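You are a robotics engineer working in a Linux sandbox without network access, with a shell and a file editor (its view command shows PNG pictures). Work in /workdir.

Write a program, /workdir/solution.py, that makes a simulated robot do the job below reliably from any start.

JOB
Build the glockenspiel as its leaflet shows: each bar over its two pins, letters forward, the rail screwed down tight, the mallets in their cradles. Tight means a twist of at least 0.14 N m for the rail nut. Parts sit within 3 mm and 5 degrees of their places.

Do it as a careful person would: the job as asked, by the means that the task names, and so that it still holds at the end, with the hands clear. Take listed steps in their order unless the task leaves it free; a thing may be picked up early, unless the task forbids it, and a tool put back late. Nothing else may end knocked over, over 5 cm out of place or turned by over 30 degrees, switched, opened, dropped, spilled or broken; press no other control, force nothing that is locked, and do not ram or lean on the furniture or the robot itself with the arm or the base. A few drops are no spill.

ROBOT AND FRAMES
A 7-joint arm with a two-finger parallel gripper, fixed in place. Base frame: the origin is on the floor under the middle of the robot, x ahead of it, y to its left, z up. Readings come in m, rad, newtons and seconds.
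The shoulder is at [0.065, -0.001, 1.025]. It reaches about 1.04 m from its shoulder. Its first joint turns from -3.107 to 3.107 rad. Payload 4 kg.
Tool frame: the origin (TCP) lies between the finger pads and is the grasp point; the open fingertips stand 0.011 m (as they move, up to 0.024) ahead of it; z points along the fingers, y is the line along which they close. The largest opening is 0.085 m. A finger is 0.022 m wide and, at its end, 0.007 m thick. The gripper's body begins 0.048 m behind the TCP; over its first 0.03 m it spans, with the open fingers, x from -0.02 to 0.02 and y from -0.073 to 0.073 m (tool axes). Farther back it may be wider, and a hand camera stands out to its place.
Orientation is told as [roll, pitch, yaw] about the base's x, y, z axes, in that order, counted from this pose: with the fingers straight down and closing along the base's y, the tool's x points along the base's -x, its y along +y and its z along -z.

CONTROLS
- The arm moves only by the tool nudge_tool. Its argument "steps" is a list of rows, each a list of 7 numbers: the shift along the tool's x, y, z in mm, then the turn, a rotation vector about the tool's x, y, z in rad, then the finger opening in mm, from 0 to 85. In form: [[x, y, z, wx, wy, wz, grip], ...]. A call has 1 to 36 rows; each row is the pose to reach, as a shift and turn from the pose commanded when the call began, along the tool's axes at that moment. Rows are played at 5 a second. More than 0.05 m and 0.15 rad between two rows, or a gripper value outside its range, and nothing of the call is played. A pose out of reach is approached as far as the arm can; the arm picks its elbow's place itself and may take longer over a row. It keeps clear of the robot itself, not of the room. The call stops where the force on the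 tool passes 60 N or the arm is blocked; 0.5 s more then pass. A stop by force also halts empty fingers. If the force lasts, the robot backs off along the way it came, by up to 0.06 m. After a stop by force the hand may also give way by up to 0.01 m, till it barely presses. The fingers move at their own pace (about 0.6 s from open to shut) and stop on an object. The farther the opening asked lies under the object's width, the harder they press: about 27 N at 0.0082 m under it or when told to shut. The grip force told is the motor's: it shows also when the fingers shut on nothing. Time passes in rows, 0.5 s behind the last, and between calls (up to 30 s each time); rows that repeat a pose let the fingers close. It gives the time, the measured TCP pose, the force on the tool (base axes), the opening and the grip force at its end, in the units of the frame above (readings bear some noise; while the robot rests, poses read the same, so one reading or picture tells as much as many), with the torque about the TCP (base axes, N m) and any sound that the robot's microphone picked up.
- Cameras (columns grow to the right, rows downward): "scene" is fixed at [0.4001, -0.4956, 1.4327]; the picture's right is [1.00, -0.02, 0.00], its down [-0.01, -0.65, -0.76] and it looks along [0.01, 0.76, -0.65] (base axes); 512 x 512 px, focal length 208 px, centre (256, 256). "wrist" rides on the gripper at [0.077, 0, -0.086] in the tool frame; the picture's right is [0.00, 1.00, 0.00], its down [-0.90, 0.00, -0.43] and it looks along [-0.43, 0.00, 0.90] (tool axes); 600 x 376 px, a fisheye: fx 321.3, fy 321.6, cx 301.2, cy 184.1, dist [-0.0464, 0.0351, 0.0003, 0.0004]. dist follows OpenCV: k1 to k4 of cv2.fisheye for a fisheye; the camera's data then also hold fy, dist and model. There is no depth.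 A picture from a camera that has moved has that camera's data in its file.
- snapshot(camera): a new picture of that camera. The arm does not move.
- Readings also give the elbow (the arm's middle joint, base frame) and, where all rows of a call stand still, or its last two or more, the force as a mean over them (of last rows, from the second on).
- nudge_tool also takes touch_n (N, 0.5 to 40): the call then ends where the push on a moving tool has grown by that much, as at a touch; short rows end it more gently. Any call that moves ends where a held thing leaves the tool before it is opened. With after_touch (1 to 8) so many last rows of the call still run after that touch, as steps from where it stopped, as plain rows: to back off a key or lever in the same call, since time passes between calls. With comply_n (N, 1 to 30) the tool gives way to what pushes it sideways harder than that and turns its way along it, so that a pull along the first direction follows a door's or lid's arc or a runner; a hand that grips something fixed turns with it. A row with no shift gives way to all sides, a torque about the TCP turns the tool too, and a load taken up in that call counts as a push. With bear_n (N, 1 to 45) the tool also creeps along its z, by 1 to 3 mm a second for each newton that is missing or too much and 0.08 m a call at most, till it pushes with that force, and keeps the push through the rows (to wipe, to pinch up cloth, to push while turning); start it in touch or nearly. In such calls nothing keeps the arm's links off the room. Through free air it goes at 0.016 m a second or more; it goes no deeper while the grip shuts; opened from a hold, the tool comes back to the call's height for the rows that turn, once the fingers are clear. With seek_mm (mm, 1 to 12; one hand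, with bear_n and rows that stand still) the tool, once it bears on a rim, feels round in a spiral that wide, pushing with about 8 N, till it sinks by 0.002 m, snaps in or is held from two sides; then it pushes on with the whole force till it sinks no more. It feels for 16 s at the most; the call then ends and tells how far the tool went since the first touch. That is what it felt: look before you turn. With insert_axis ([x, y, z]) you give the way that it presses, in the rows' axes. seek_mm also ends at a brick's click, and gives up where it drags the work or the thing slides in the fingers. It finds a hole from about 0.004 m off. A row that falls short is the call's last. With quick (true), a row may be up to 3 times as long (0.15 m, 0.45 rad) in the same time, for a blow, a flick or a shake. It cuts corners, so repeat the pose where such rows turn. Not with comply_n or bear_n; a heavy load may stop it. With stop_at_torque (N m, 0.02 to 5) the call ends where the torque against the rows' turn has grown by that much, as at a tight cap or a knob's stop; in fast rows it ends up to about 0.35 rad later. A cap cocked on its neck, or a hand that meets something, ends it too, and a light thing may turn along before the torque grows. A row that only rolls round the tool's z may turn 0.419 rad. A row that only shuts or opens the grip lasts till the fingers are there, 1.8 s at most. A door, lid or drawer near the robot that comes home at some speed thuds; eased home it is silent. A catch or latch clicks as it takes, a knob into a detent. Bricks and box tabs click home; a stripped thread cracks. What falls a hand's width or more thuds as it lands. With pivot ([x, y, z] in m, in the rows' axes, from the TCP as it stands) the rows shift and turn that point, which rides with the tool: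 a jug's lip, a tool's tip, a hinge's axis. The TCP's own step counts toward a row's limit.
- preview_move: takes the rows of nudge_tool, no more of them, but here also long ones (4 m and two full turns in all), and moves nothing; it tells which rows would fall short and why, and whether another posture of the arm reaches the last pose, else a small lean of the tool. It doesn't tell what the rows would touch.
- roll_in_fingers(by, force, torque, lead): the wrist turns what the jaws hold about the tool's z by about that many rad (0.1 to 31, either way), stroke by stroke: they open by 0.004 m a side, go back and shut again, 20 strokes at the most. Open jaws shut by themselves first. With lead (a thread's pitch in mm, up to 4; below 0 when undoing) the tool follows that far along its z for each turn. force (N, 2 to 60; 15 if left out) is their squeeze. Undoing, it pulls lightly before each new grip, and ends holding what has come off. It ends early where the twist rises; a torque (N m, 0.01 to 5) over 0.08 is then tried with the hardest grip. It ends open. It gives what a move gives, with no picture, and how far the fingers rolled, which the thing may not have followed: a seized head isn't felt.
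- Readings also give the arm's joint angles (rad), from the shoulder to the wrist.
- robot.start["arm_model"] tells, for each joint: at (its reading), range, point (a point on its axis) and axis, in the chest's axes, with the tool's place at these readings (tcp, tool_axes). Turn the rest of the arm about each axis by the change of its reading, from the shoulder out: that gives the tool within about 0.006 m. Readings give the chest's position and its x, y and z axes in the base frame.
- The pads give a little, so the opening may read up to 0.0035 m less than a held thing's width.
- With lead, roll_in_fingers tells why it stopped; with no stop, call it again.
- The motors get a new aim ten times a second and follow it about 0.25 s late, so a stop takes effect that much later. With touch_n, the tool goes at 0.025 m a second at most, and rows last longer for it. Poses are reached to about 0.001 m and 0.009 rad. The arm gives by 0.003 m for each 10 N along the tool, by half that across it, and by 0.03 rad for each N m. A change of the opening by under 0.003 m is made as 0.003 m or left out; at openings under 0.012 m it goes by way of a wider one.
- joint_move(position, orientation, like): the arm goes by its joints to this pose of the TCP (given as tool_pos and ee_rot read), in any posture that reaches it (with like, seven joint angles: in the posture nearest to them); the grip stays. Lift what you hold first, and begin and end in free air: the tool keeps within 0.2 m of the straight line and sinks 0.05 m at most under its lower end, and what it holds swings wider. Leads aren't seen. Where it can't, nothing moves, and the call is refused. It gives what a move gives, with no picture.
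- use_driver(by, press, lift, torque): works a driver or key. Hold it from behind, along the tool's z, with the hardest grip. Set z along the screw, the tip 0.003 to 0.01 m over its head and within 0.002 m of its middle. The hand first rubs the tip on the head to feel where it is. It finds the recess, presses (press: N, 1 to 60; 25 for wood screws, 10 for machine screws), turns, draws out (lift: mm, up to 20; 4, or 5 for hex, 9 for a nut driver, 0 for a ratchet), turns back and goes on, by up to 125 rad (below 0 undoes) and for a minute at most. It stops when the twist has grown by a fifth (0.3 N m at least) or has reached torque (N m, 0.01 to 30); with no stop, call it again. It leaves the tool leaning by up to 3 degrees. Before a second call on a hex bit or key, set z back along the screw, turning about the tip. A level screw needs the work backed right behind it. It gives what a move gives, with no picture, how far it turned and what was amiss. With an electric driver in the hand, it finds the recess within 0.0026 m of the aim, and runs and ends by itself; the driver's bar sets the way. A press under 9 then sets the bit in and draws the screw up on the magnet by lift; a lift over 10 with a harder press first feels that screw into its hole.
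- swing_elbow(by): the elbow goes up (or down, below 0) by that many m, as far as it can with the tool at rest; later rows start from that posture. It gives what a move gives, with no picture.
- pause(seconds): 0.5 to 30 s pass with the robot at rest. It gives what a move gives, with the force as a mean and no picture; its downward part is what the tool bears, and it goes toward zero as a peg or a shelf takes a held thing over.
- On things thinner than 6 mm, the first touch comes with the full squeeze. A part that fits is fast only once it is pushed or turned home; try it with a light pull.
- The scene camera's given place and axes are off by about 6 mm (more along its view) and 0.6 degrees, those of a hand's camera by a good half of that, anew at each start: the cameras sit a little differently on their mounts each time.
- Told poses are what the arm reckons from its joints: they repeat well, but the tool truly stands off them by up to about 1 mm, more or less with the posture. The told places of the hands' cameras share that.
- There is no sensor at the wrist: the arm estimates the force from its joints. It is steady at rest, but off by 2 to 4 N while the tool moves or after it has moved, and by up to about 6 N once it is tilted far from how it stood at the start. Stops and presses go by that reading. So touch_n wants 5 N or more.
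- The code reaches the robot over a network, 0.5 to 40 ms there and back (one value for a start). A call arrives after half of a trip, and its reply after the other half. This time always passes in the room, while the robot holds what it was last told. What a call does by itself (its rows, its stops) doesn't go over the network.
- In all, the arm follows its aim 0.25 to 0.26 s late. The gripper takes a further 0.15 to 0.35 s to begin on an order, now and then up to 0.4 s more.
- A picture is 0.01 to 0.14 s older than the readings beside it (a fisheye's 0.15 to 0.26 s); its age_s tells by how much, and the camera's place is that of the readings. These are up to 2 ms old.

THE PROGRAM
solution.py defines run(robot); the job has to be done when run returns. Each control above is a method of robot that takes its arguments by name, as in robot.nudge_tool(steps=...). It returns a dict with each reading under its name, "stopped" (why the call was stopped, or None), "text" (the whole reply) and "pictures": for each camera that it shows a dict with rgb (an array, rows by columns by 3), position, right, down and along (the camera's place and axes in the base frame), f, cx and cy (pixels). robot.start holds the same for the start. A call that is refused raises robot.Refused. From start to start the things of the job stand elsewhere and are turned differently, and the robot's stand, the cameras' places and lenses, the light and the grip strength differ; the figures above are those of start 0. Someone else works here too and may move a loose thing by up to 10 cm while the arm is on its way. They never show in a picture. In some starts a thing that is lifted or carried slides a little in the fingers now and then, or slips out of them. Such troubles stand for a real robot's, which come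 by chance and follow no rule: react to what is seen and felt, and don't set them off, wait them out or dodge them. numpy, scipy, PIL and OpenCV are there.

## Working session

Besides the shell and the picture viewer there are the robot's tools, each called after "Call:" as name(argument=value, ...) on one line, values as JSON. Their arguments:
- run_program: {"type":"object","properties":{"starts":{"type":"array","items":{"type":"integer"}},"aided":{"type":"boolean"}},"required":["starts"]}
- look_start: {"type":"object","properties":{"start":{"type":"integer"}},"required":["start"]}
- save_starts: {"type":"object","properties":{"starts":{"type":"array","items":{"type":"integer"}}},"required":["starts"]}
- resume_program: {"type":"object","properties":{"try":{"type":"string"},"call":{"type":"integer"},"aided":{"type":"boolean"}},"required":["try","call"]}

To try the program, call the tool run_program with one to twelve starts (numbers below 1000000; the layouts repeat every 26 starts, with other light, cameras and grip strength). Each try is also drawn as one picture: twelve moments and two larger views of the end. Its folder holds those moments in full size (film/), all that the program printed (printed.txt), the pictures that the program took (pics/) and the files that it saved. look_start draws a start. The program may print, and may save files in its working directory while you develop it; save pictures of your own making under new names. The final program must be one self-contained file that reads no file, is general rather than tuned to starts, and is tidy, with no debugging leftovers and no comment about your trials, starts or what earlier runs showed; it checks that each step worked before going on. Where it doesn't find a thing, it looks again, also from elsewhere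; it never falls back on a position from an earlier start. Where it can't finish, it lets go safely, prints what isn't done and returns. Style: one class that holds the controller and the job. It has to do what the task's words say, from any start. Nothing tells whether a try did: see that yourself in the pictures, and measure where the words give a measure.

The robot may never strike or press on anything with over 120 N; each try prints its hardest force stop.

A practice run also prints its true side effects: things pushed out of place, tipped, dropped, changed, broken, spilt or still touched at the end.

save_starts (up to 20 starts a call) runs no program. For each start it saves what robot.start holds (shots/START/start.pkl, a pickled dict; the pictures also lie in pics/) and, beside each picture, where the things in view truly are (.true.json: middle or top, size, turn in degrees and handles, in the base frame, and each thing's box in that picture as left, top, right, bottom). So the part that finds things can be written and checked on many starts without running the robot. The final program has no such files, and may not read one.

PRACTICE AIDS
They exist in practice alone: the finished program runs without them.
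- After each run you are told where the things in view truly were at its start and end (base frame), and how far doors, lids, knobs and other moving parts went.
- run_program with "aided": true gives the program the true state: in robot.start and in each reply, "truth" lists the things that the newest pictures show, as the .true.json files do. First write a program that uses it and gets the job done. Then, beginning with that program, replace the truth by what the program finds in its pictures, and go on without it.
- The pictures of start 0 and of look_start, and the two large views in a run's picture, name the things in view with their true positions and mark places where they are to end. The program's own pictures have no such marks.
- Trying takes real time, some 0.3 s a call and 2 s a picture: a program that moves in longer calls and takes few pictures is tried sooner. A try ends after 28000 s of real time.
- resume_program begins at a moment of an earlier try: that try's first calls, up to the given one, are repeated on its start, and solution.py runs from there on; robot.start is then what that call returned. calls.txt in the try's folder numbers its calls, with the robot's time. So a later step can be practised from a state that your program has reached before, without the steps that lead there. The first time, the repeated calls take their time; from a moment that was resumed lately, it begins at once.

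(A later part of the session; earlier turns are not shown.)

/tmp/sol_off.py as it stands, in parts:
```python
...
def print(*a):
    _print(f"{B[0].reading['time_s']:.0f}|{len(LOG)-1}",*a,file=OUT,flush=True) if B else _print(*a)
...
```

View /workdir/runs/072_start161/film.png

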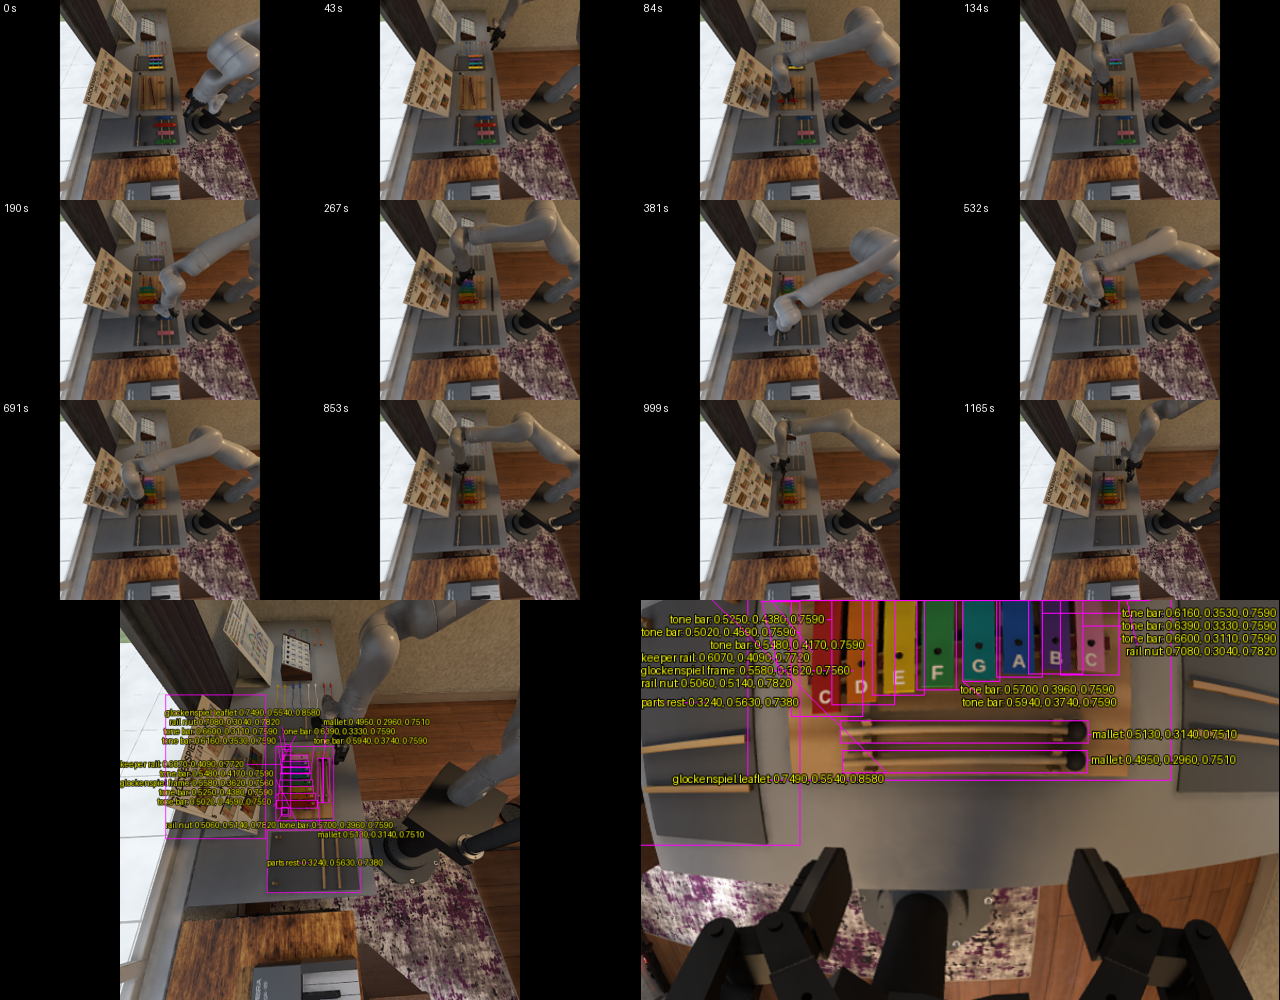

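```bash
cd /workdir; cat runs/072_start161/printed.txt; echo; cat runs/072_start167/printed.txt; tail -3 runs/072_start167/calls.txt
```

```text
The blue bar: stopped in row 5: the held thing left the tool; the commanded pose is now the measured one.
The rail: the arm stopped on its way: stopped in row 4: the held thing left the tool; the commanded pose is now the measured one.
The left nut: the arm stopped on its way: stopped in row 6: the held thing left the tool; the commanded pose is now the measured one.
The glockenspiel is built.

The glockenspiel is built.
662 1051.7 s snapshot
663 1053.4 s nudge_tool
664 1055.5 s nudge_tool
```

Call:
run_program(starts=[168,169,170,171,172,173,174,175,176,177,178,179])

```text
start 168: the program ran to its end; ended at 1038 s after 640 calls; force stops 0; side effects: none; picture: runs/073_start168/film.png
truly, at the start (base frame, m): glockenspiel frame middle [0.587, 0.164, 0.756], turned -43.0 degrees; tone bar middle [0.363, 0.321, 0.742], turned -45.0 degrees; tone bar middle [0.797, -0.16, 0.742], turned -47.0 degrees; tone bar middle [0.691, -0.045, 0.742], turned -47.0 degrees; tone bar middle [0.289, 0.395, 0.742], turned -45.0 degrees; tone bar middle [0.727, -0.084, 0.742], turned -47.0 degrees; tone bar middle [0.399, 0.285, 0.742], turned -45.0 degrees; tone bar middle [0.762, -0.122, 0.742], turned -47.0 degrees; tone bar middle [0.326, 0.358, 0.742], turned -45.0 degrees; keeper rail middle [0.482, 0.057, 0.729], turned -48.0 degrees; mallet middle [0.474, 0.465, 0.744], turned -45.0 degrees; mallet middle [0.88, 0.017, 0.744], turned -47.0 degrees; rail nut middle [0.536, 0.525, 0.731], turned 53.0 degrees; rail nut middle [0.888, -0.112, 0.735], turned 94.0 degrees; parts rest middle [0.788,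 -0.062, 0.738], turned -47.0 degrees
truly, at the end (base frame, m): glockenspiel frame middle [0.586, 0.164, 0.756], turned -44.0 degrees; tone bar middle [0.526, 0.258, 0.759], turned -44.0 degrees; tone bar middle [0.55, 0.239, 0.759], turned -43.0 degrees; tone bar middle [0.574, 0.219, 0.759], turned -44.0 degrees; tone bar middle [0.597, 0.199, 0.759], turned -44.0 degrees; tone bar middle [0.621, 0.179, 0.759], turned -43.0 degrees; tone bar middle [0.644, 0.159, 0.759], turned -43.0 degrees; tone bar middle [0.668, 0.138, 0.759], turned -44.0 degrees; tone bar middle [0.691, 0.117, 0.759], turned -44.0 degrees; keeper rail middle [0.633, 0.213, 0.772], turned -44.0 degrees; mallet middle [0.545, 0.114, 0.751], turned -44.0 degrees; mallet middle [0.526, 0.096, 0.751], turned -44.0 degrees; rail nut middle [0.527, 0.314, 0.782], turned 19.0 degrees; rail nut middle [0.739, 0.112, 0.782], turned 48.0 degrees; parts rest middle [0.789, -0.062, 0.738], turned -47.0 degrees; parts rest middle [0.387, 0.382, 0.738], turned -45.0 degrees
truly, parts that move: c six piano key turns from 0 (shut) to 3 (open) degrees: -0 at the start, -0 to -0 on the way, -0 at the end; a sharp five piano key turns from 0 (shut) to 3 (open) degrees: -0 at the start, -0 to -0 on the way, -0 at the end; b five piano key turns from 0 (shut) to 3 (open) degrees: -0 at the start, -0 to -0 on the way, -0 at the end
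The glockenspiel is built.

start 169: the program ran to its end; ended at 1034 s after 638 calls; force stops 0; side effects: none; picture: runs/073_start169/film.png
truly, at the start (base frame, m): glockenspiel frame middle [0.581, 0.23, 0.756], turned -48.0 degrees; tone bar middle [0.31, 0.354, 0.742], turned -45.0 degrees; tone bar middle [0.778, -0.122, 0.742], turned -37.0 degrees; tone bar middle [0.653, -0.029, 0.742], turned -37.0 degrees; tone bar middle [0.237, 0.428, 0.742], turned -45.0 degrees; tone bar middle [0.694, -0.06, 0.742], turned -37.0 degrees; tone bar middle [0.347, 0.317, 0.742], turned -45.0 degrees; tone bar middle [0.736, -0.091, 0.742], turned -37.0 degrees; tone bar middle [0.274, 0.391, 0.742], turned -45.0 degrees; keeper rail middle [0.434, 0.084, 0.729], turned -50.0 degrees; mallet middle [0.422, 0.498, 0.744], turned -45.0 degrees; mallet middle [0.826, 0.067, 0.744], turned -37.0 degrees; rail nut middle [0.465, 0.549, 0.731], turned -92.0 degrees; rail nut middle [0.976, 0.057, 0.731], turned -172.0 degrees; parts rest middle [0.334, 0.415, 0.738], turned -45.0 degrees
truly, at the end (base frame, m): glockenspiel frame middle [0.581, 0.231, 0.756], turned -48.0 degrees; tone bar middle [0.527, 0.329, 0.759], turned -48.0 degrees; tone bar middle [0.55, 0.307, 0.759], turned -48.0 degrees; tone bar middle [0.573, 0.285, 0.759], turned -48.0 degrees; tone bar middle [0.594, 0.263, 0.759], turned -48.0 degrees; tone bar middle [0.617, 0.242, 0.759], turned -48.0 degrees; tone bar middle [0.638, 0.22, 0.759], turned -48.0 degrees; tone bar middle [0.66, 0.198, 0.759], turned -48.0 degrees; tone bar middle [0.682, 0.175, 0.759], turned -48.0 degrees; keeper rail middle [0.631, 0.275, 0.772], turned -48.0 degrees; mallet middle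 [0.516, 0.167, 0.751], turned -48.0 degrees; mallet middle [0.535, 0.184, 0.751], turned -48.0 degrees; rail nut middle [0.533, 0.384, 0.782], turned -109.0 degrees; rail nut middle [0.728, 0.167, 0.782], turned 120.0 degrees; glockenspiel leaflet middle [0.746, 0.397, 0.858], turned -46.0 degrees; parts rest middle [0.334, 0.415, 0.738], turned -45.0 degrees
truly, parts that move: c six piano key turns from 0 (shut) to 3 (open) degrees: -0 at the start, -0 to -0 on the way, -0 at the end; b five piano key turns from 0 (shut) to 3 (open) degrees: -0 at the start, -0 to -0 on the way, -0 at the end
The glockenspiel is built.

start 170: the program ran to its end; ended at 1073 s after 646 calls; force stops 0; side effects: none; picture: runs/073_start170/film.png
truly, at the start (base frame, m): glockenspiel frame middle [0.482, 0.36, 0.756], turned -46.0 degrees; tone bar middle [0.25, 0.497, 0.742], turned -43.0 degrees; tone bar middle [0.711, 0.039, 0.742], turned -42.0 degrees; tone bar middle [0.595, 0.143, 0.742], turned -42.0 degrees; tone bar middle [0.173, 0.567, 0.742], turned -43.0 degrees; tone bar middle [0.634, 0.108, 0.742], turned -42.0 degrees; tone bar middle [0.288, 0.461, 0.742], turned -43.0 degrees; tone bar middle [0.673, 0.074, 0.742], turned -42.0 degrees; tone bar middle [0.212, 0.532, 0.742], turned -43.0 degrees; keeper rail middle [0.387, 0.248, 0.729], turned -41.0 degrees; mallet middle [0.356, 0.644, 0.744], turned -43.0 degrees; mallet middle [0.776, 0.223, 0.744], turned -42.0 degrees; rail nut middle [0.369, 0.525, 0.736], turned 1.0 degrees; rail nut middle [0.497, 0.076, 0.731], turned -43.0 degrees; parts rest middle [0.693, 0.136, 0.738], turned -42.0 degrees; patch lead middle [0.757, -0.108, 0.728]
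truly, at the end (base frame, m): glockenspiel frame middle [0.482, 0.36, 0.756], turned -47.0 degrees; tone bar middle [0.427, 0.456, 0.759], turned -46.0 degrees; tone bar middle [0.45, 0.436, 0.759], turned -46.0 degrees; tone bar middle [0.473, 0.414, 0.759], turned -47.0 degrees; tone bar middle [0.495, 0.392, 0.759], turned -47.0 degrees; tone bar middle [0.518, 0.372, 0.759], turned -47.0 degrees; tone bar middle [0.541, 0.351, 0.759], turned -46.0 degrees; tone bar middle [0.563, 0.33, 0.759], turned -47.0 degrees; tone bar middle [0.585, 0.307, 0.759], turned -46.0 degrees; keeper rail middle [0.531, 0.406, 0.772], turned -47.0 degrees; mallet middle [0.418, 0.294, 0.751], turned -47.0 degrees; mallet middle [0.437, 0.313, 0.751], turned -47.0 degrees; rail nut middle [0.431, 0.512, 0.782], turned -49.0 degrees; rail nut middle [0.632, 0.3, 0.782], turned -74.0 degrees; parts rest middle [0.272, 0.559, 0.738], turned -43.0 degrees; parts rest middle [0.694, 0.136, 0.738], turned -42.0 degrees
truly, parts that move: c six piano key turns from 0 (shut) to 3 (open) degrees: -0 at the start, -0 to -0 on the way, -0 at the end; b five piano key turns from 0 (shut) to 3 (open) degrees: -0 at the start, -0 to -0 on the way, -0 at the end
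The glockenspiel is built.

start 171: the program ran to its end; ended at 1077 s after 687 calls; force stops 0; side effects: none; picture: runs/073_start171/film.png
truly, at the start (base frame, m): glockenspiel frame middle [0.6, 0.336, 0.756], turned -44.0 degrees; tone bar middle [0.364, 0.466, 0.742], turned -43.0 degrees; tone bar middle [0.827, -0.005, 0.742], turned -45.0 degrees; tone bar middle [0.716, 0.105, 0.742], turned -45.0 degrees; tone bar middle [0.288, 0.537, 0.742], turned -43.0 degrees; tone bar middle [0.753, 0.068, 0.742], turned -45.0 degrees; tone bar middle [0.402, 0.43, 0.742], turned -43.0 degrees; tone bar middle [0.79, 0.031, 0.742], turned -45.0 degrees; tone bar middle [0.326, 0.502, 0.742], turned -43.0 degrees; keeper rail middle [0.468, 0.19, 0.729], turned -45.0 degrees; mallet middle [0.471, 0.613, 0.744], turned -43.0 degrees; mallet middle [0.901, 0.175, 0.744], turned -45.0 degrees; rail nut middle [0.188, 0.462, 0.731], turned 110.0 degrees; rail nut middle [0.791, 0.188, 0.736], turned -31.0 degrees
truly, at the end (base frame, m): glockenspiel frame middle [0.599, 0.335, 0.756], turned -44.0 degrees; tone bar middle [0.54, 0.43, 0.759], turned -44.0 degrees; tone bar middle [0.563, 0.409, 0.759], turned -44.0 degrees; tone bar middle [0.588, 0.39, 0.759], turned -44.0 degrees; tone bar middle [0.61, 0.369, 0.759], turned -45.0 degrees; tone bar middle [0.634, 0.349, 0.759], turned -45.0 degrees; tone bar middle [0.657, 0.329, 0.759], turned -45.0 degrees; tone bar middle [0.681, 0.308, 0.759], turned -44.0 degrees; tone bar middle [0.704, 0.287, 0.759], turned -44.0 degrees; keeper rail middle [0.646, 0.383, 0.772], turned -44.0 degrees; mallet middle [0.538, 0.266, 0.751], turned -44.0 degrees; mallet middle [0.556,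 0.286, 0.751], turned -45.0 degrees; rail nut middle [0.542, 0.485, 0.782], turned 87.0 degrees; rail nut middle [0.751, 0.281, 0.782], turned -54.0 degrees; parts rest middle [0.386, 0.528, 0.738], turned -43.0 degrees; parts rest middle [0.815, 0.093, 0.738], turned -45.0 degrees
truly, parts that move: c six piano key turns from 0 (shut) to 3 (open) degrees: -0 at the start, -0 to -0 on the way, -0 at the end
The glockenspiel is built.

start 172: the program ran to its end; ended at 1210 s after 757 calls; force stops 0; side effects: none; picture: runs/073_start172/film.png
truly, at the start (base frame, m): glockenspiel frame middle [0.644, 0.369, 0.756], turned -44.0 degrees; tone bar middle [0.39, 0.521, 0.742], turned -46.0 degrees; tone bar middle [0.855, 0.016, 0.742], turned -43.0 degrees; tone bar middle [0.741, 0.123, 0.742], turned -43.0 degrees; tone bar middle [0.318, 0.596, 0.742], turned -46.0 degrees; tone bar middle [0.779, 0.087, 0.742], turned -43.0 degrees; tone bar middle [0.426, 0.483, 0.742], turned -46.0 degrees; tone bar middle [0.817, 0.052, 0.742], turned -43.0 degrees; tone bar middle [0.354, 0.558, 0.742], turned -46.0 degrees; keeper rail middle [0.527, 0.206, 0.729], turned -48.0 degrees; mallet middle [0.505, 0.662, 0.744], turned -46.0 degrees; mallet middle [0.924, 0.198, 0.744], turned -43.0 degrees; rail nut middle [0.492, 0.558, 0.736], turned -129.0 degrees; rail nut middle [0.558, 0.254, 0.731], turned 65.0 degrees; parts rest middle [0.415, 0.581, 0.738], turned -46.0 degrees
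truly, at the end (base frame, m): glockenspiel frame middle [0.643, 0.369, 0.756], turned -44.0 degrees; tone bar middle [0.583, 0.463, 0.759], turned -44.0 degrees; tone bar middle [0.606, 0.443, 0.759], turned -44.0 degrees; tone bar middle [0.63, 0.422, 0.759], turned -44.0 degrees; tone bar middle [0.653, 0.402, 0.759], turned -43.0 degrees; tone bar middle [0.678, 0.383, 0.759], turned -44.0 degrees; tone bar middle [0.701, 0.363, 0.759], turned -44.0 degrees; tone bar middle [0.724, 0.342, 0.759], turned -44.0 degrees; tone bar middle [0.747, 0.321, 0.759], turned -44.0 degrees; keeper rail middle [0.689, 0.418, 0.772], turned -44.0 degrees; mallet middle [0.582, 0.3, 0.751], turned -44.0 degrees; mallet middle [0.6, 0.319, 0.751], turned -44.0 degrees; rail nut middle [0.585, 0.519, 0.782], turned -157.0 degrees; rail nut middle [0.795, 0.316, 0.782], turned 3.0 degrees; parts rest middle [0.84, 0.114, 0.738], turned -43.0 degrees; glockenspiel leaflet middle [0.854, 0.5, 0.858], turned -46.0 degrees
truly, parts that move: c six piano key turns from 0 (shut) to 3 (open) degrees: -0 at the start, -0 to -0 on the way, -0 at the end; a sharp five piano key turns from 0 (shut) to 3 (open) degrees: -0 at the start, -0 to -0 on the way, -0 at the end; b five piano key turns from 0 (shut) to 3 (open) degrees: -0 at the start, -0 to -0 on the way, -0 at the end
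The orange bar: the arm stopped on its way: stopped in row 9: the held thing left the tool; the commanded pose is now the measured one.
The right nut: it is not yet tight on the rail.
The glockenspiel is built.

start 173: the program ran to its end; ended at 1082 s after 666 calls; force stops 0; side effects: none; picture: runs/073_start173/film.png
truly, at the start (base frame, m): glockenspiel frame middle [0.605, 0.253, 0.756], turned -40.0 degrees; tone bar middle [0.33, 0.364, 0.742], turned -45.0 degrees; tone bar middle [0.812, -0.076, 0.742], turned -49.0 degrees; tone bar middle [0.71, 0.042, 0.742], turned -49.0 degrees; tone bar middle [0.257, 0.438, 0.742], turned -45.0 degrees; tone bar middle [0.744, 0.003, 0.742], turned -49.0 degrees; tone bar middle [0.367, 0.327, 0.742], turned -45.0 degrees; tone bar middle [0.778, -0.037, 0.742], turned -49.0 degrees; tone bar middle [0.294, 0.401, 0.742], turned -45.0 degrees; keeper rail middle [0.505, 0.127, 0.729], turned -44.0 degrees; mallet middle [0.442, 0.508, 0.744], turned -45.0 degrees; mallet middle [0.9, 0.098, 0.744], turned -49.0 degrees; rail nut middle [0.243, 0.492, 0.731], turned 164.0 degrees; rail nut middle [0.485, 0.082, 0.731], turned -136.0 degrees; parts rest middle [0.354, 0.425, 0.738], turned -45.0 degrees; c six piano key middle [0.121, 0.64, 0.794], turned to -0.0 degrees (shut 0.0, open 3.0)
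truly, at the end (base frame, m): glockenspiel frame middle [0.604, 0.253, 0.756], turned -40.0 degrees; tone bar middle [0.539, 0.343, 0.759], turned -40.0 degrees; tone bar middle [0.564, 0.324, 0.759], turned -40.0 degrees; tone bar middle [0.589, 0.306, 0.759], turned -40.0 degrees; tone bar middle [0.614, 0.287, 0.759], turned -40.0 degrees; tone bar middle [0.638, 0.269, 0.759], turned -40.0 degrees; tone bar middle [0.663, 0.25, 0.759], turned -40.0 degrees; tone bar middle [0.688, 0.232, 0.759], turned -40.0 degrees; tone bar middle [0.712, 0.212, 0.759], turned -40.0 degrees; keeper rail middle [0.648, 0.304, 0.772], turned -40.0 degrees; mallet middle [0.549, 0.18, 0.751], turned -40.0 degrees; mallet middle [0.565, 0.2, 0.751], turned -40.0 degrees; rail nut middle [0.537, 0.399, 0.782], turned 131.0 degrees; rail nut middle [0.759, 0.21, 0.782], turned -165.0 degrees; parts rest middle [0.807, 0.023, 0.738], turned -49.0 degrees; parts rest middle [0.354, 0.425, 0.738], turned -45.0 degrees
truly, parts that move: c six piano key turns from 0 (shut) to 3 (open) degrees: -0 at the start, -0 to -0 on the way, -0 at the end
The glockenspiel is built.

start 174: the program ran to its end; ended at 1058 s after 656 calls; force stops 0; side effects: none; picture: runs/073_start174/film.png
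truly, at the start (base frame, m): glockenspiel frame middle [0.55, 0.362, 0.756], turned -42.0 degrees; tone bar middle [0.311, 0.496, 0.742], turned -45.0 degrees; tone bar middle [0.76, 0.058, 0.742], turned -48.0 degrees; tone bar middle [0.655, 0.173, 0.742], turned -48.0 degrees; tone bar middle [0.237, 0.569, 0.742], turned -45.0 degrees; tone bar middle [0.69, 0.135, 0.742], turned -48.0 degrees; tone bar middle [0.347, 0.459, 0.742], turned -45.0 degrees; tone bar middle [0.725, 0.096, 0.742], turned -48.0 degrees; tone bar middle [0.274, 0.532, 0.742], turned -45.0 degrees; keeper rail middle [0.431, 0.256, 0.729], turned -42.0 degrees; mallet middle [0.422, 0.639, 0.744], turned -45.0 degrees; mallet middle [0.844, 0.234, 0.744], turned -48.0 degrees; rail nut middle [0.434, 0.518, 0.736], turned 57.0 degrees; rail nut middle [0.84, 0.161, 0.736], turned 151.0 degrees; parts rest middle [0.752, 0.156, 0.738], turned -48.0 degrees; patch lead middle [0.828, -0.108, 0.728]
truly, at the end (base frame, m): glockenspiel frame middle [0.549, 0.361, 0.756], turned -42.0 degrees; tone bar middle [0.487, 0.454, 0.759], turned -43.0 degrees; tone bar middle [0.511, 0.434, 0.759], turned -43.0 degrees; tone bar middle [0.536, 0.415, 0.759], turned -42.0 degrees; tone bar middle [0.559, 0.395, 0.759], turned -43.0 degrees; tone bar middle [0.584, 0.375, 0.759], turned -42.0 degrees; tone bar middle [0.608, 0.356, 0.759], turned -42.0 degrees; tone bar middle [0.632, 0.337, 0.759], turned -42.0 degrees; tone bar middle [0.655, 0.317, 0.759], turned -42.0 degrees; keeper rail middle [0.595, 0.411, 0.772], turned -43.0 degrees; mallet middle [0.491, 0.291, 0.751], turned -43.0 degrees; mallet middle [0.508, 0.31, 0.751], turned -42.0 degrees; rail nut middle [0.487, 0.51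, 0.782], turned 37.0 degrees; rail nut middle [0.703, 0.312, 0.782], turned 131.0 degrees; parts rest middle [0.753, 0.157, 0.738], turned -48.0 degrees; parts rest middle [0.335, 0.556, 0.738], turned -45.0 degrees
truly, parts that move: c six piano key turns from 0 (shut) to 3 (open) degrees: -0 at the start, -0 to -0 on the way, -0 at the end; a sharp five piano key turns from 0 (shut) to 3 (open) degrees: -0 at the start, -0 to -0 on the way, -0 at the end; b five piano key turns from 0 (shut) to 3 (open) degrees: -0 at the start, -0 to -0 on the way, -0 at the end
The glockenspiel is built.

start 175: the program ran to its end; ended at 1023 s after 640 calls; force stops 0; side effects: none; picture: runs/073_start175/film.png
truly, at the start (base frame, m): glockenspiel frame middle [0.559, 0.28, 0.756], turned -45.0 degrees; tone bar middle [0.29, 0.402, 0.742], turned -41.0 degrees; tone bar middle [0.731, -0.059, 0.742], turned -45.0 degrees; tone bar middle [0.62, 0.05, 0.742], turned -45.0 degrees; tone bar middle [0.211, 0.47, 0.742], turned -41.0 degrees; tone bar middle [0.657, 0.014, 0.742], turned -45.0 degrees; tone bar middle [0.329, 0.368, 0.742], turned -41.0 degrees; tone bar middle [0.694, -0.023, 0.742], turned -45.0 degrees; tone bar middle [0.25, 0.436, 0.742], turned -41.0 degrees; keeper rail middle [0.421, 0.079, 0.729], turned 136.0 degrees; mallet middle [0.391, 0.553, 0.744], turned -41.0 degrees; mallet middle [0.805, 0.122, 0.744], turned -45.0 degrees; rail nut middle [0.396, 0.148, 0.731], turned -91.0 degrees; parts rest middle [0.309, 0.464, 0.738], turned -41.0 degrees; c six piano key middle [0.051, 0.64, 0.794], turned to -0.0 degrees (shut 0.0, open 3.0); b five piano key middle [0.029, 0.649, 0.794], turned to -0.0 degrees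 (shut 0.0, open 3.0)
truly, at the end (base frame, m): glockenspiel frame middle [0.559, 0.281, 0.756], turned -45.0 degrees; tone bar middle [0.5, 0.376, 0.759], turned -44.0 degrees; tone bar middle [0.524, 0.356, 0.759], turned -45.0 degrees; tone bar middle [0.548, 0.335, 0.759], turned -45.0 degrees; tone bar middle [0.571, 0.314, 0.759], turned -45.0 degrees; tone bar middle [0.594, 0.294, 0.759], turned -45.0 degrees; tone bar middle [0.617, 0.273, 0.759], turned -44.0 degrees; tone bar middle [0.64, 0.253, 0.759], turned -45.0 degrees; tone bar middle [0.663, 0.232, 0.759], turned -45.0 degrees; keeper rail middle [0.606, 0.329, 0.772], turned 135.0 degrees; mallet middle [0.516, 0.232, 0.751], turned -45.0 degrees; mallet middle [0.497, 0.213, 0.751], turned -45.0 degrees; rail nut middle [0.503, 0.432, 0.782], turned -118.0 degrees; rail nut middle [0.71, 0.225, 0.782], turned -53.0 degrees; parts rest middle [0.718, 0.039, 0.738], turned -44.0 degrees; glockenspiel leaflet middle [0.744, 0.421, 0.858], turned -43.0 degrees
truly, parts that move: c six piano key turns from 0 (shut) to 3 (open) degrees: -0 at the start, -0 to -0 on the way, -0 at the end; b five piano key turns from 0 (shut) to 3 (open) degrees: -0 at the start, -0 to -0 on the way, -0 at the end; a sharp five piano key turns from 0 (shut) to 3 (open) degrees: -0 at the start, -0 to -0 on the way, -0 at the end
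The glockenspiel is built.

start 176: the program ran to its end; ended at 1036 s after 645 calls; force stops 0; side effects: none; picture: runs/073_start176/film.png
truly, at the start (base frame, m): glockenspiel frame middle [0.557, 0.355, 0.756], turned -50.0 degrees; tone bar middle [0.289, 0.479, 0.742], turned -42.0 degrees; tone bar middle [0.774, 0.041, 0.742], turned -46.0 degrees; tone bar middle [0.665, 0.152, 0.742], turned -46.0 degrees; tone bar middle [0.212, 0.549, 0.742], turned -42.0 degrees; tone bar middle [0.701, 0.115, 0.742], turned -46.0 degrees; tone bar middle [0.328, 0.444, 0.742], turned -42.0 degrees; tone bar middle [0.738, 0.078, 0.742], turned -46.0 degrees; tone bar middle [0.251, 0.514, 0.742], turned -42.0 degrees; keeper rail middle [0.422, 0.235, 0.729], turned -45.0 degrees; mallet middle [0.394, 0.628, 0.744], turned -42.0 degrees; mallet middle [0.851, 0.22, 0.744], turned -46.0 degrees; rail nut middle [0.529, 0.67, 0.731], turned -74.0 degrees; rail nut middle [0.627, 0.021, 0.731], turned -51.0 degrees; parts rest middle [0.31, 0.541, 0.738], turned -42.0 degrees; glockenspiel leaflet middle [0.772, 0.53, 0.858], turned -47.0 degrees
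truly, at the end (base frame, m): glockenspiel frame middle [0.556, 0.355, 0.756], turned -50.0 degrees; tone bar middle [0.507, 0.455, 0.759], turned -50.0 degrees; tone bar middle [0.529, 0.432, 0.759], turned -50.0 degrees; tone bar middle [0.55, 0.411, 0.759], turned -50.0 degrees; tone bar middle [0.57, 0.387, 0.759], turned -50.0 degrees; tone bar middle [0.592, 0.365, 0.759], turned -50.0 degrees; tone bar middle [0.612, 0.342, 0.759], turned -50.0 degrees; tone bar middle [0.634, 0.32, 0.759], turned -50.0 degrees; tone bar middle [0.655, 0.296, 0.759], turned -51.0 degrees; keeper rail middle [0.607, 0.398, 0.772], turned -51.0 degrees; mallet middle [0.488, 0.294, 0.751], turned -50.0 degrees; mallet middle [0.508, 0.311, 0.751], turned -50.0 degrees; rail nut middle [0.515, 0.51, 0.782], turned -97.0 degrees; rail nut middle [0.701, 0.286, 0.782], turned -60.0 degrees; parts rest middle [0.311, 0.541, 0.738], turned -42.0 degrees; parts rest middle [0.763, 0.139, 0.738], turned -45.0 degrees
truly, parts that move: c six piano key turns from 0 (shut) to 3 (open) degrees: -0 at the start, -0 to -0 on the way, -0 at the end
The glockenspiel is built.

start 177: the program ran to its end; ended at 1105 s after 680 calls; force stops 0; side effects: none; picture: runs/073_start177/film.png
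truly, at the start (base frame, m): glockenspiel frame middle [0.563, 0.285, 0.756], turned -42.0 degrees; tone bar middle [0.306, 0.444, 0.742], turned -44.0 degrees; tone bar middle [0.833, -0.012, 0.742], turned -46.0 degrees; tone bar middle [0.725, 0.099, 0.742], turned -46.0 degrees; tone bar middle [0.232, 0.517, 0.742], turned -44.0 degrees; tone bar middle [0.761, 0.062, 0.742], turned -46.0 degrees; tone bar middle [0.344, 0.408, 0.742], turned -44.0 degrees; tone bar middle [0.797, 0.025, 0.742], turned -46.0 degrees; tone bar middle [0.269, 0.481, 0.742], turned -44.0 degrees; keeper rail middle [0.473, 0.147, 0.729], turned -44.0 degrees; mallet middle [0.416, 0.589, 0.744], turned -44.0 degrees; mallet middle [0.911, 0.167, 0.744], turned -46.0 degrees; rail nut middle [0.436, 0.436, 0.731], turned -13.0 degrees; rail nut middle [0.794, 0.261, 0.731], turned -153.0 degrees; parts rest middle [0.33, 0.506, 0.738], turned -44.0 degrees; glockenspiel leaflet middle [0.749, 0.483, 0.858], turned -45.0 degrees
truly, at the end (base frame, m): glockenspiel frame middle [0.563, 0.285, 0.756], turned -42.0 degrees; tone bar middle [0.5, 0.377, 0.759], turned -43.0 degrees; tone bar middle [0.525, 0.358, 0.759], turned -42.0 degrees; tone bar middle [0.549, 0.339, 0.759], turned -42.0 degrees; tone bar middle [0.573, 0.319, 0.759], turned -42.0 degrees; tone bar middle [0.596, 0.299, 0.759], turned -42.0 degrees; tone bar middle [0.621, 0.28, 0.759], turned -43.0 degrees; tone bar middle [0.645, 0.26, 0.759], turned -42.0 degrees; tone bar middle [0.668, 0.24, 0.759], turned -42.0 degrees; keeper rail middle [0.608, 0.334, 0.772], turned -43.0 degrees; mallet middle [0.521, 0.234, 0.751], turned -42.0 degrees; mallet middle [0.504, 0.215, 0.751], turned -43.0 degrees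; rail nut middle [0.501, 0.433, 0.782], turned -44.0 degrees; rail nut middle [0.716, 0.236, 0.782], turned 178.0 degrees; parts rest middle [0.33, 0.506, 0.738], turned -44.0 degrees; glockenspiel leaflet middle [0.749, 0.483, 0.858], turned -45.0 degrees
truly, parts that move: c six piano key turns from 0 (shut) to 3 (open) degrees: -0 at the start, -0 to -0 on the way, -0 at the end; b five piano key turns from 0 (shut) to 3 (open) degrees: -0 at the start, -0 to -0 on the way, -0 at the end
The teal bar: the arm stopped on its way: stopped in row 12: the held thing left the tool; the commanded pose is now the measured one.
The left nut: it is not where it was.
The glockenspiel is built.

start 178: the program ran to its end; ended at 1069 s after 667 calls; force stops 0; side effects: none; picture: runs/073_start178/film.png
truly, at the start (base frame, m): glockenspiel frame middle [0.564, 0.282, 0.756], turned -47.0 degrees; tone bar middle [0.283, 0.404, 0.742], turned -44.0 degrees; tone bar middle [0.775, -0.049, 0.742], turned -39.0 degrees; tone bar middle [0.653, 0.049, 0.742], turned -39.0 degrees; tone bar middle [0.208, 0.476, 0.742], turned -44.0 degrees; tone bar middle [0.694, 0.016, 0.742], turned -39.0 degrees; tone bar middle [0.32, 0.368, 0.742], turned -44.0 degrees; tone bar middle [0.734, -0.017, 0.742], turned -39.0 degrees; tone bar middle [0.246, 0.44, 0.742], turned -44.0 degrees; keeper rail middle [0.434, 0.191, 0.729], turned -49.0 degrees; mallet middle [0.393, 0.549, 0.744], turned -44.0 degrees; mallet middle [0.83, 0.138, 0.744], turned -39.0 degrees; rail nut middle [0.495, 0.639, 0.731], turned -30.0 degrees; rail nut middle [0.787, 0.049, 0.736], turned -97.0 degrees; parts rest middle [0.306, 0.465, 0.738], turned -44.0 degrees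; c six piano key middle [0.086, 0.676, 0.794], turned to -0.0 degrees (shut 0.0, open 3.0)
truly, at the end (base frame, m): glockenspiel frame middle [0.564, 0.283, 0.756], turned -47.0 degrees; tone bar middle [0.51, 0.38, 0.759], turned -47.0 degrees; tone bar middle [0.532, 0.359, 0.759], turned -47.0 degrees; tone bar middle [0.555, 0.338, 0.759], turned -47.0 degrees; tone bar middle [0.577, 0.316, 0.759], turned -47.0 degrees; tone bar middle [0.6, 0.295, 0.759], turned -47.0 degrees; tone bar middle [0.622, 0.274, 0.759], turned -47.0 degrees; tone bar middle [0.645, 0.252, 0.759], turned -47.0 degrees; tone bar middle [0.666, 0.229, 0.759], turned -47.0 degrees; keeper rail middle [0.614, 0.329, 0.772], turned -47.0 degrees; mallet middle [0.5, 0.218, 0.751], turned -47.0 degrees; mallet middle [0.519, 0.236, 0.751], turned -47.0 degrees; rail nut middle [0.514, 0.436, 0.782], turned -66.0 degrees; rail nut middle [0.713, 0.222, 0.782], turned -129.0 degrees; parts rest middle [0.306, 0.465, 0.738], turned -44.0 degrees; parts rest middle [0.753, 0.047, 0.738], turned -39.0 degrees
truly, parts that move: c six piano key turns from 0 (shut) to 3 (open) degrees: -0 at the start, -0 to -0 on the way, -0 at the end; b five piano key turns from 0 (shut) to 3 (open) degrees: -0 at the start, -0 to -0 on the way, -0 at the end
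The rail: it is not where it was.
The glockenspiel is built.

start 179: the program ran to its end; ended at 1169 s after 732 calls; force stops 0; side effects: none; picture: runs/073_start179/film.png
truly, at the start (base frame, m): glockenspiel frame middle [0.551, 0.361, 0.756], turned -40.0 degrees; tone bar middle [0.292, 0.482, 0.742], turned -44.0 degrees; tone bar middle [0.795, 0.031, 0.742], turned -41.0 degrees; tone bar middle [0.677, 0.133, 0.742], turned -41.0 degrees; tone bar middle [0.217, 0.554, 0.742], turned -44.0 degrees; tone bar middle [0.717, 0.099, 0.742], turned -41.0 degrees; tone bar middle [0.329, 0.446, 0.742], turned -44.0 degrees; tone bar middle [0.756, 0.065, 0.742], turned -41.0 degrees; tone bar middle [0.255, 0.518, 0.742], turned -44.0 degrees; keeper rail middle [0.424, 0.242, 0.729], turned -48.0 degrees; mallet middle [0.402, 0.627, 0.744], turned -44.0 degrees; mallet middle [0.857, 0.216, 0.744], turned -41.0 degrees; rail nut middle [0.335, 0.621, 0.736], turned 72.0 degrees
truly, at the end (base frame, m): glockenspiel frame middle [0.55, 0.361, 0.756], turned -40.0 degrees; tone bar middle [0.484, 0.451, 0.759], turned -40.0 degrees; tone bar middle [0.509, 0.433, 0.759], turned -40.0 degrees; tone bar middle [0.534, 0.414, 0.759], turned -40.0 degrees; tone bar middle [0.558, 0.396, 0.759], turned -40.0 degrees; tone bar middle [0.583, 0.377, 0.759], turned -40.0 degrees; tone bar middle [0.608, 0.359, 0.759], turned -40.0 degrees; tone bar middle [0.633, 0.339, 0.759], turned -40.0 degrees; tone bar middle [0.657, 0.32, 0.759], turned -40.0 degrees; keeper rail middle [0.593, 0.413, 0.772], turned -40.0 degrees; mallet middle [0.494, 0.289, 0.751], turned -40.0 degrees; mallet middle [0.511, 0.309, 0.751], turned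 -40.0 degrees; rail nut middle [0.482, 0.507, 0.782], turned 12.0 degrees; rail nut middle [0.705, 0.318, 0.782], turned 52.0 degrees; parts rest middle [0.316, 0.543, 0.738], turned -44.0 degrees; parts rest middle [0.776, 0.128, 0.738], turned -41.0 degrees
truly, parts that move: c six piano key turns from 0 (shut) to 3 (open) degrees: -0 at the start, -0 to -0 on the way, -0 at the end; a sharp five piano key turns from 0 (shut) to 3 (open) degrees: -0 at the start, -0 to -0 on the way, -0 at the end; b five piano key turns from 0 (shut) to 3 (open) degrees: -0 at the start, -0 to -0 on the way, -0 at the end; g sharp five piano key turns from 0 (shut) to 3 (open) degrees: -0 at the start, -0 to -0 on the way, -0 at the end
The orange bar: the arm stopped on its way: stopped in row 26: the held thing left the tool; the commanded pose is now the measured one.
The purple bar: the arm stopped on its way: stopped in row 15: the held thing left the tool; the commanded pose is now the measured one.
The pink bar: the arm stopped on its way: stopped in row 7: the held thing left the tool; the commanded pose is now the measured one.
The glockenspiel is built.
```

```bash
mkdir -p /tmp/chk && cd /tmp/chk && cat > m.py <<'E'
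import numpy as np
D={
168:"586 164 -44|526 258 550 239 574 219 597 199 621 179 644 159 668 138 691 117|633 213|545 114 526 96|527 314 739 112",
169:"581 231 -48|527 329 550 307 573 285 594 263 617 242 638 220 660 198 682 175|631 275|535 184 516 167|533 384 728 167",
170:"482 360 -47|427 456 450 436 473 414 495 392 518 372 541 351 563 330 585 307|531 406|437 313 418 294|431 512 632 300",
171:"599 335 -44|540 430 563 409 588 390 610 369 634 349 657 329 681 308 704 287|646 383|556 286 538 266|542 485 751 281",
172:"643 369 -44|583 463 606 443 630 422 653 402 678 383 701 363 724 342 747 321|689 418|600 319 582 300|585 519 795 316",
173:"604 253 -40|539 343 564 324 589 306 614 287 638 269 663 250 688 232 712 212|648 304|565 200 549 180|537 399 759 210",
174:"549 361 -42|487 454 511 434 536 415 559 395 584 375 608 356 632 337 655 317|595 411|508 310 491 291|487 510 703 312",
175:"559 281 -45|500 376 524 356 548 335 571 314 594 294 617 273 640 253 663 232|606 329|516 232 497 213|503 432 710 225",
176:"556 355 -50|507 455 529 432 550 411 570 387 592 365 612 342 634 320 655 296|607 398|508 311 488 294|515 510 701 286",
177:"563 285 -42|500 377 525 358 549 339 573 319 596 299 621 280 645 260 668 240|608 334|521 234 504 215|501 433 716 236",
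178:"564 283 -47|510 380 532 359 555 338 577 316 600 295 622 274 645 252 666 229|614 329|519 236 500 218|514 436 713 222",
179:"550 361 -40|484 451 509 433 534 414 558 396 583 377 608 359 633 339 657 320|593 413|511 309 494 289|482 507 705 318"}
L=150*2**(-np.array([0,2,4,5,7,9,11,12])/24)
bars=np.c_[31*np.arange(8)-108.5,67.5-0.276*L]
mal=np.array([[3.75,-65.5],[3.75,-91.5]])
for s,t in D.items():
    f,b,r,m,n=[np.array(x.split(),float) for x in t.split('|')]
    b,r,m,n=[x.reshape(-1,2) for x in (b,r,m,n)]
    a=np.arctan2(*(n[1]-n[0])[::-1]);R=np.array([[np.cos(a),-np.sin(a)],[np.sin(a),np.cos(a)]])
    g=lambda p:(p-f[:2])@R
    e=lambda p,w:np.linalg.norm(g(p)-w,axis=1).max()
    print(s,'bars %.1f rail %.1f nuts %.1f mallets %.1f'%(e(b,bars),e(r,[0,67.5]),e(n,[[-146,67.5],[146,67.5]]),e(m,mal)),np.round(g(m)-mal,1).tolist())
E
python3 m.py; cd /workdir; grep -n "def screw\|def tighten\|def fit_nut\|not yet tight" solution.py
```

```text
168 bars 1.4 rail 0.5 nuts 0.8 mallets 1.5 [[1.1, 1.0], [-0.3, 0.9]]
169 bars 1.1 rail 1.1 nuts 0.9 mallets 0.6 [[0.5, -0.1], [0.4, 0.4]]
170 bars 1.2 rail 0.4 nuts 0.7 mallets 0.8 [[-0.6, 0.5], [0.1, -0.4]]
171 bars 1.1 rail 0.3 nuts 0.5 mallets 0.9 [[-0.3, 0.4], [0.8, -0.5]]
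172 bars 1.6 rail 1.0 nuts 0.1 mallets 0.6 [[0.1, -0.3], [0.3, -0.5]]
173 bars 1.3 rail 0.5 nuts 0.4 mallets 1.7 [[0.9, -0.1], [1.7, 0.3]]
174 bars 1.2 rail 0.5 nuts 0.8 mallets 1.1 [[0.5, 0.2], [0.8, 0.7]]
175 bars 0.8 rail 0.8 nuts 0.5 mallets 0.7 [[0.5, 0.4], [0.5, -0.4]]
176 bars 1.1 rail 0.9 nuts 0.6 mallets 0.7 [[-0.6, 0.5], [-0.3, 0.2]]
177 bars 1.2 rail 1.0 nuts 0.4 mallets 0.5 [[-0.3, -0.5], [0.0, 0.0]]
178 bars 0.9 rail 0.6 nuts 0.2 mallets 0.5 [[0.0, 0.5], [0.3, 0.4]]
179 bars 1.0 rail 0.8 nuts 0.3 mallets 0.6 [[0.1, 0.6], [0.1, 0.4]]
1695:    def screw(self, nut):
1710:            raise Setback('it is not yet tight on the rail')
```

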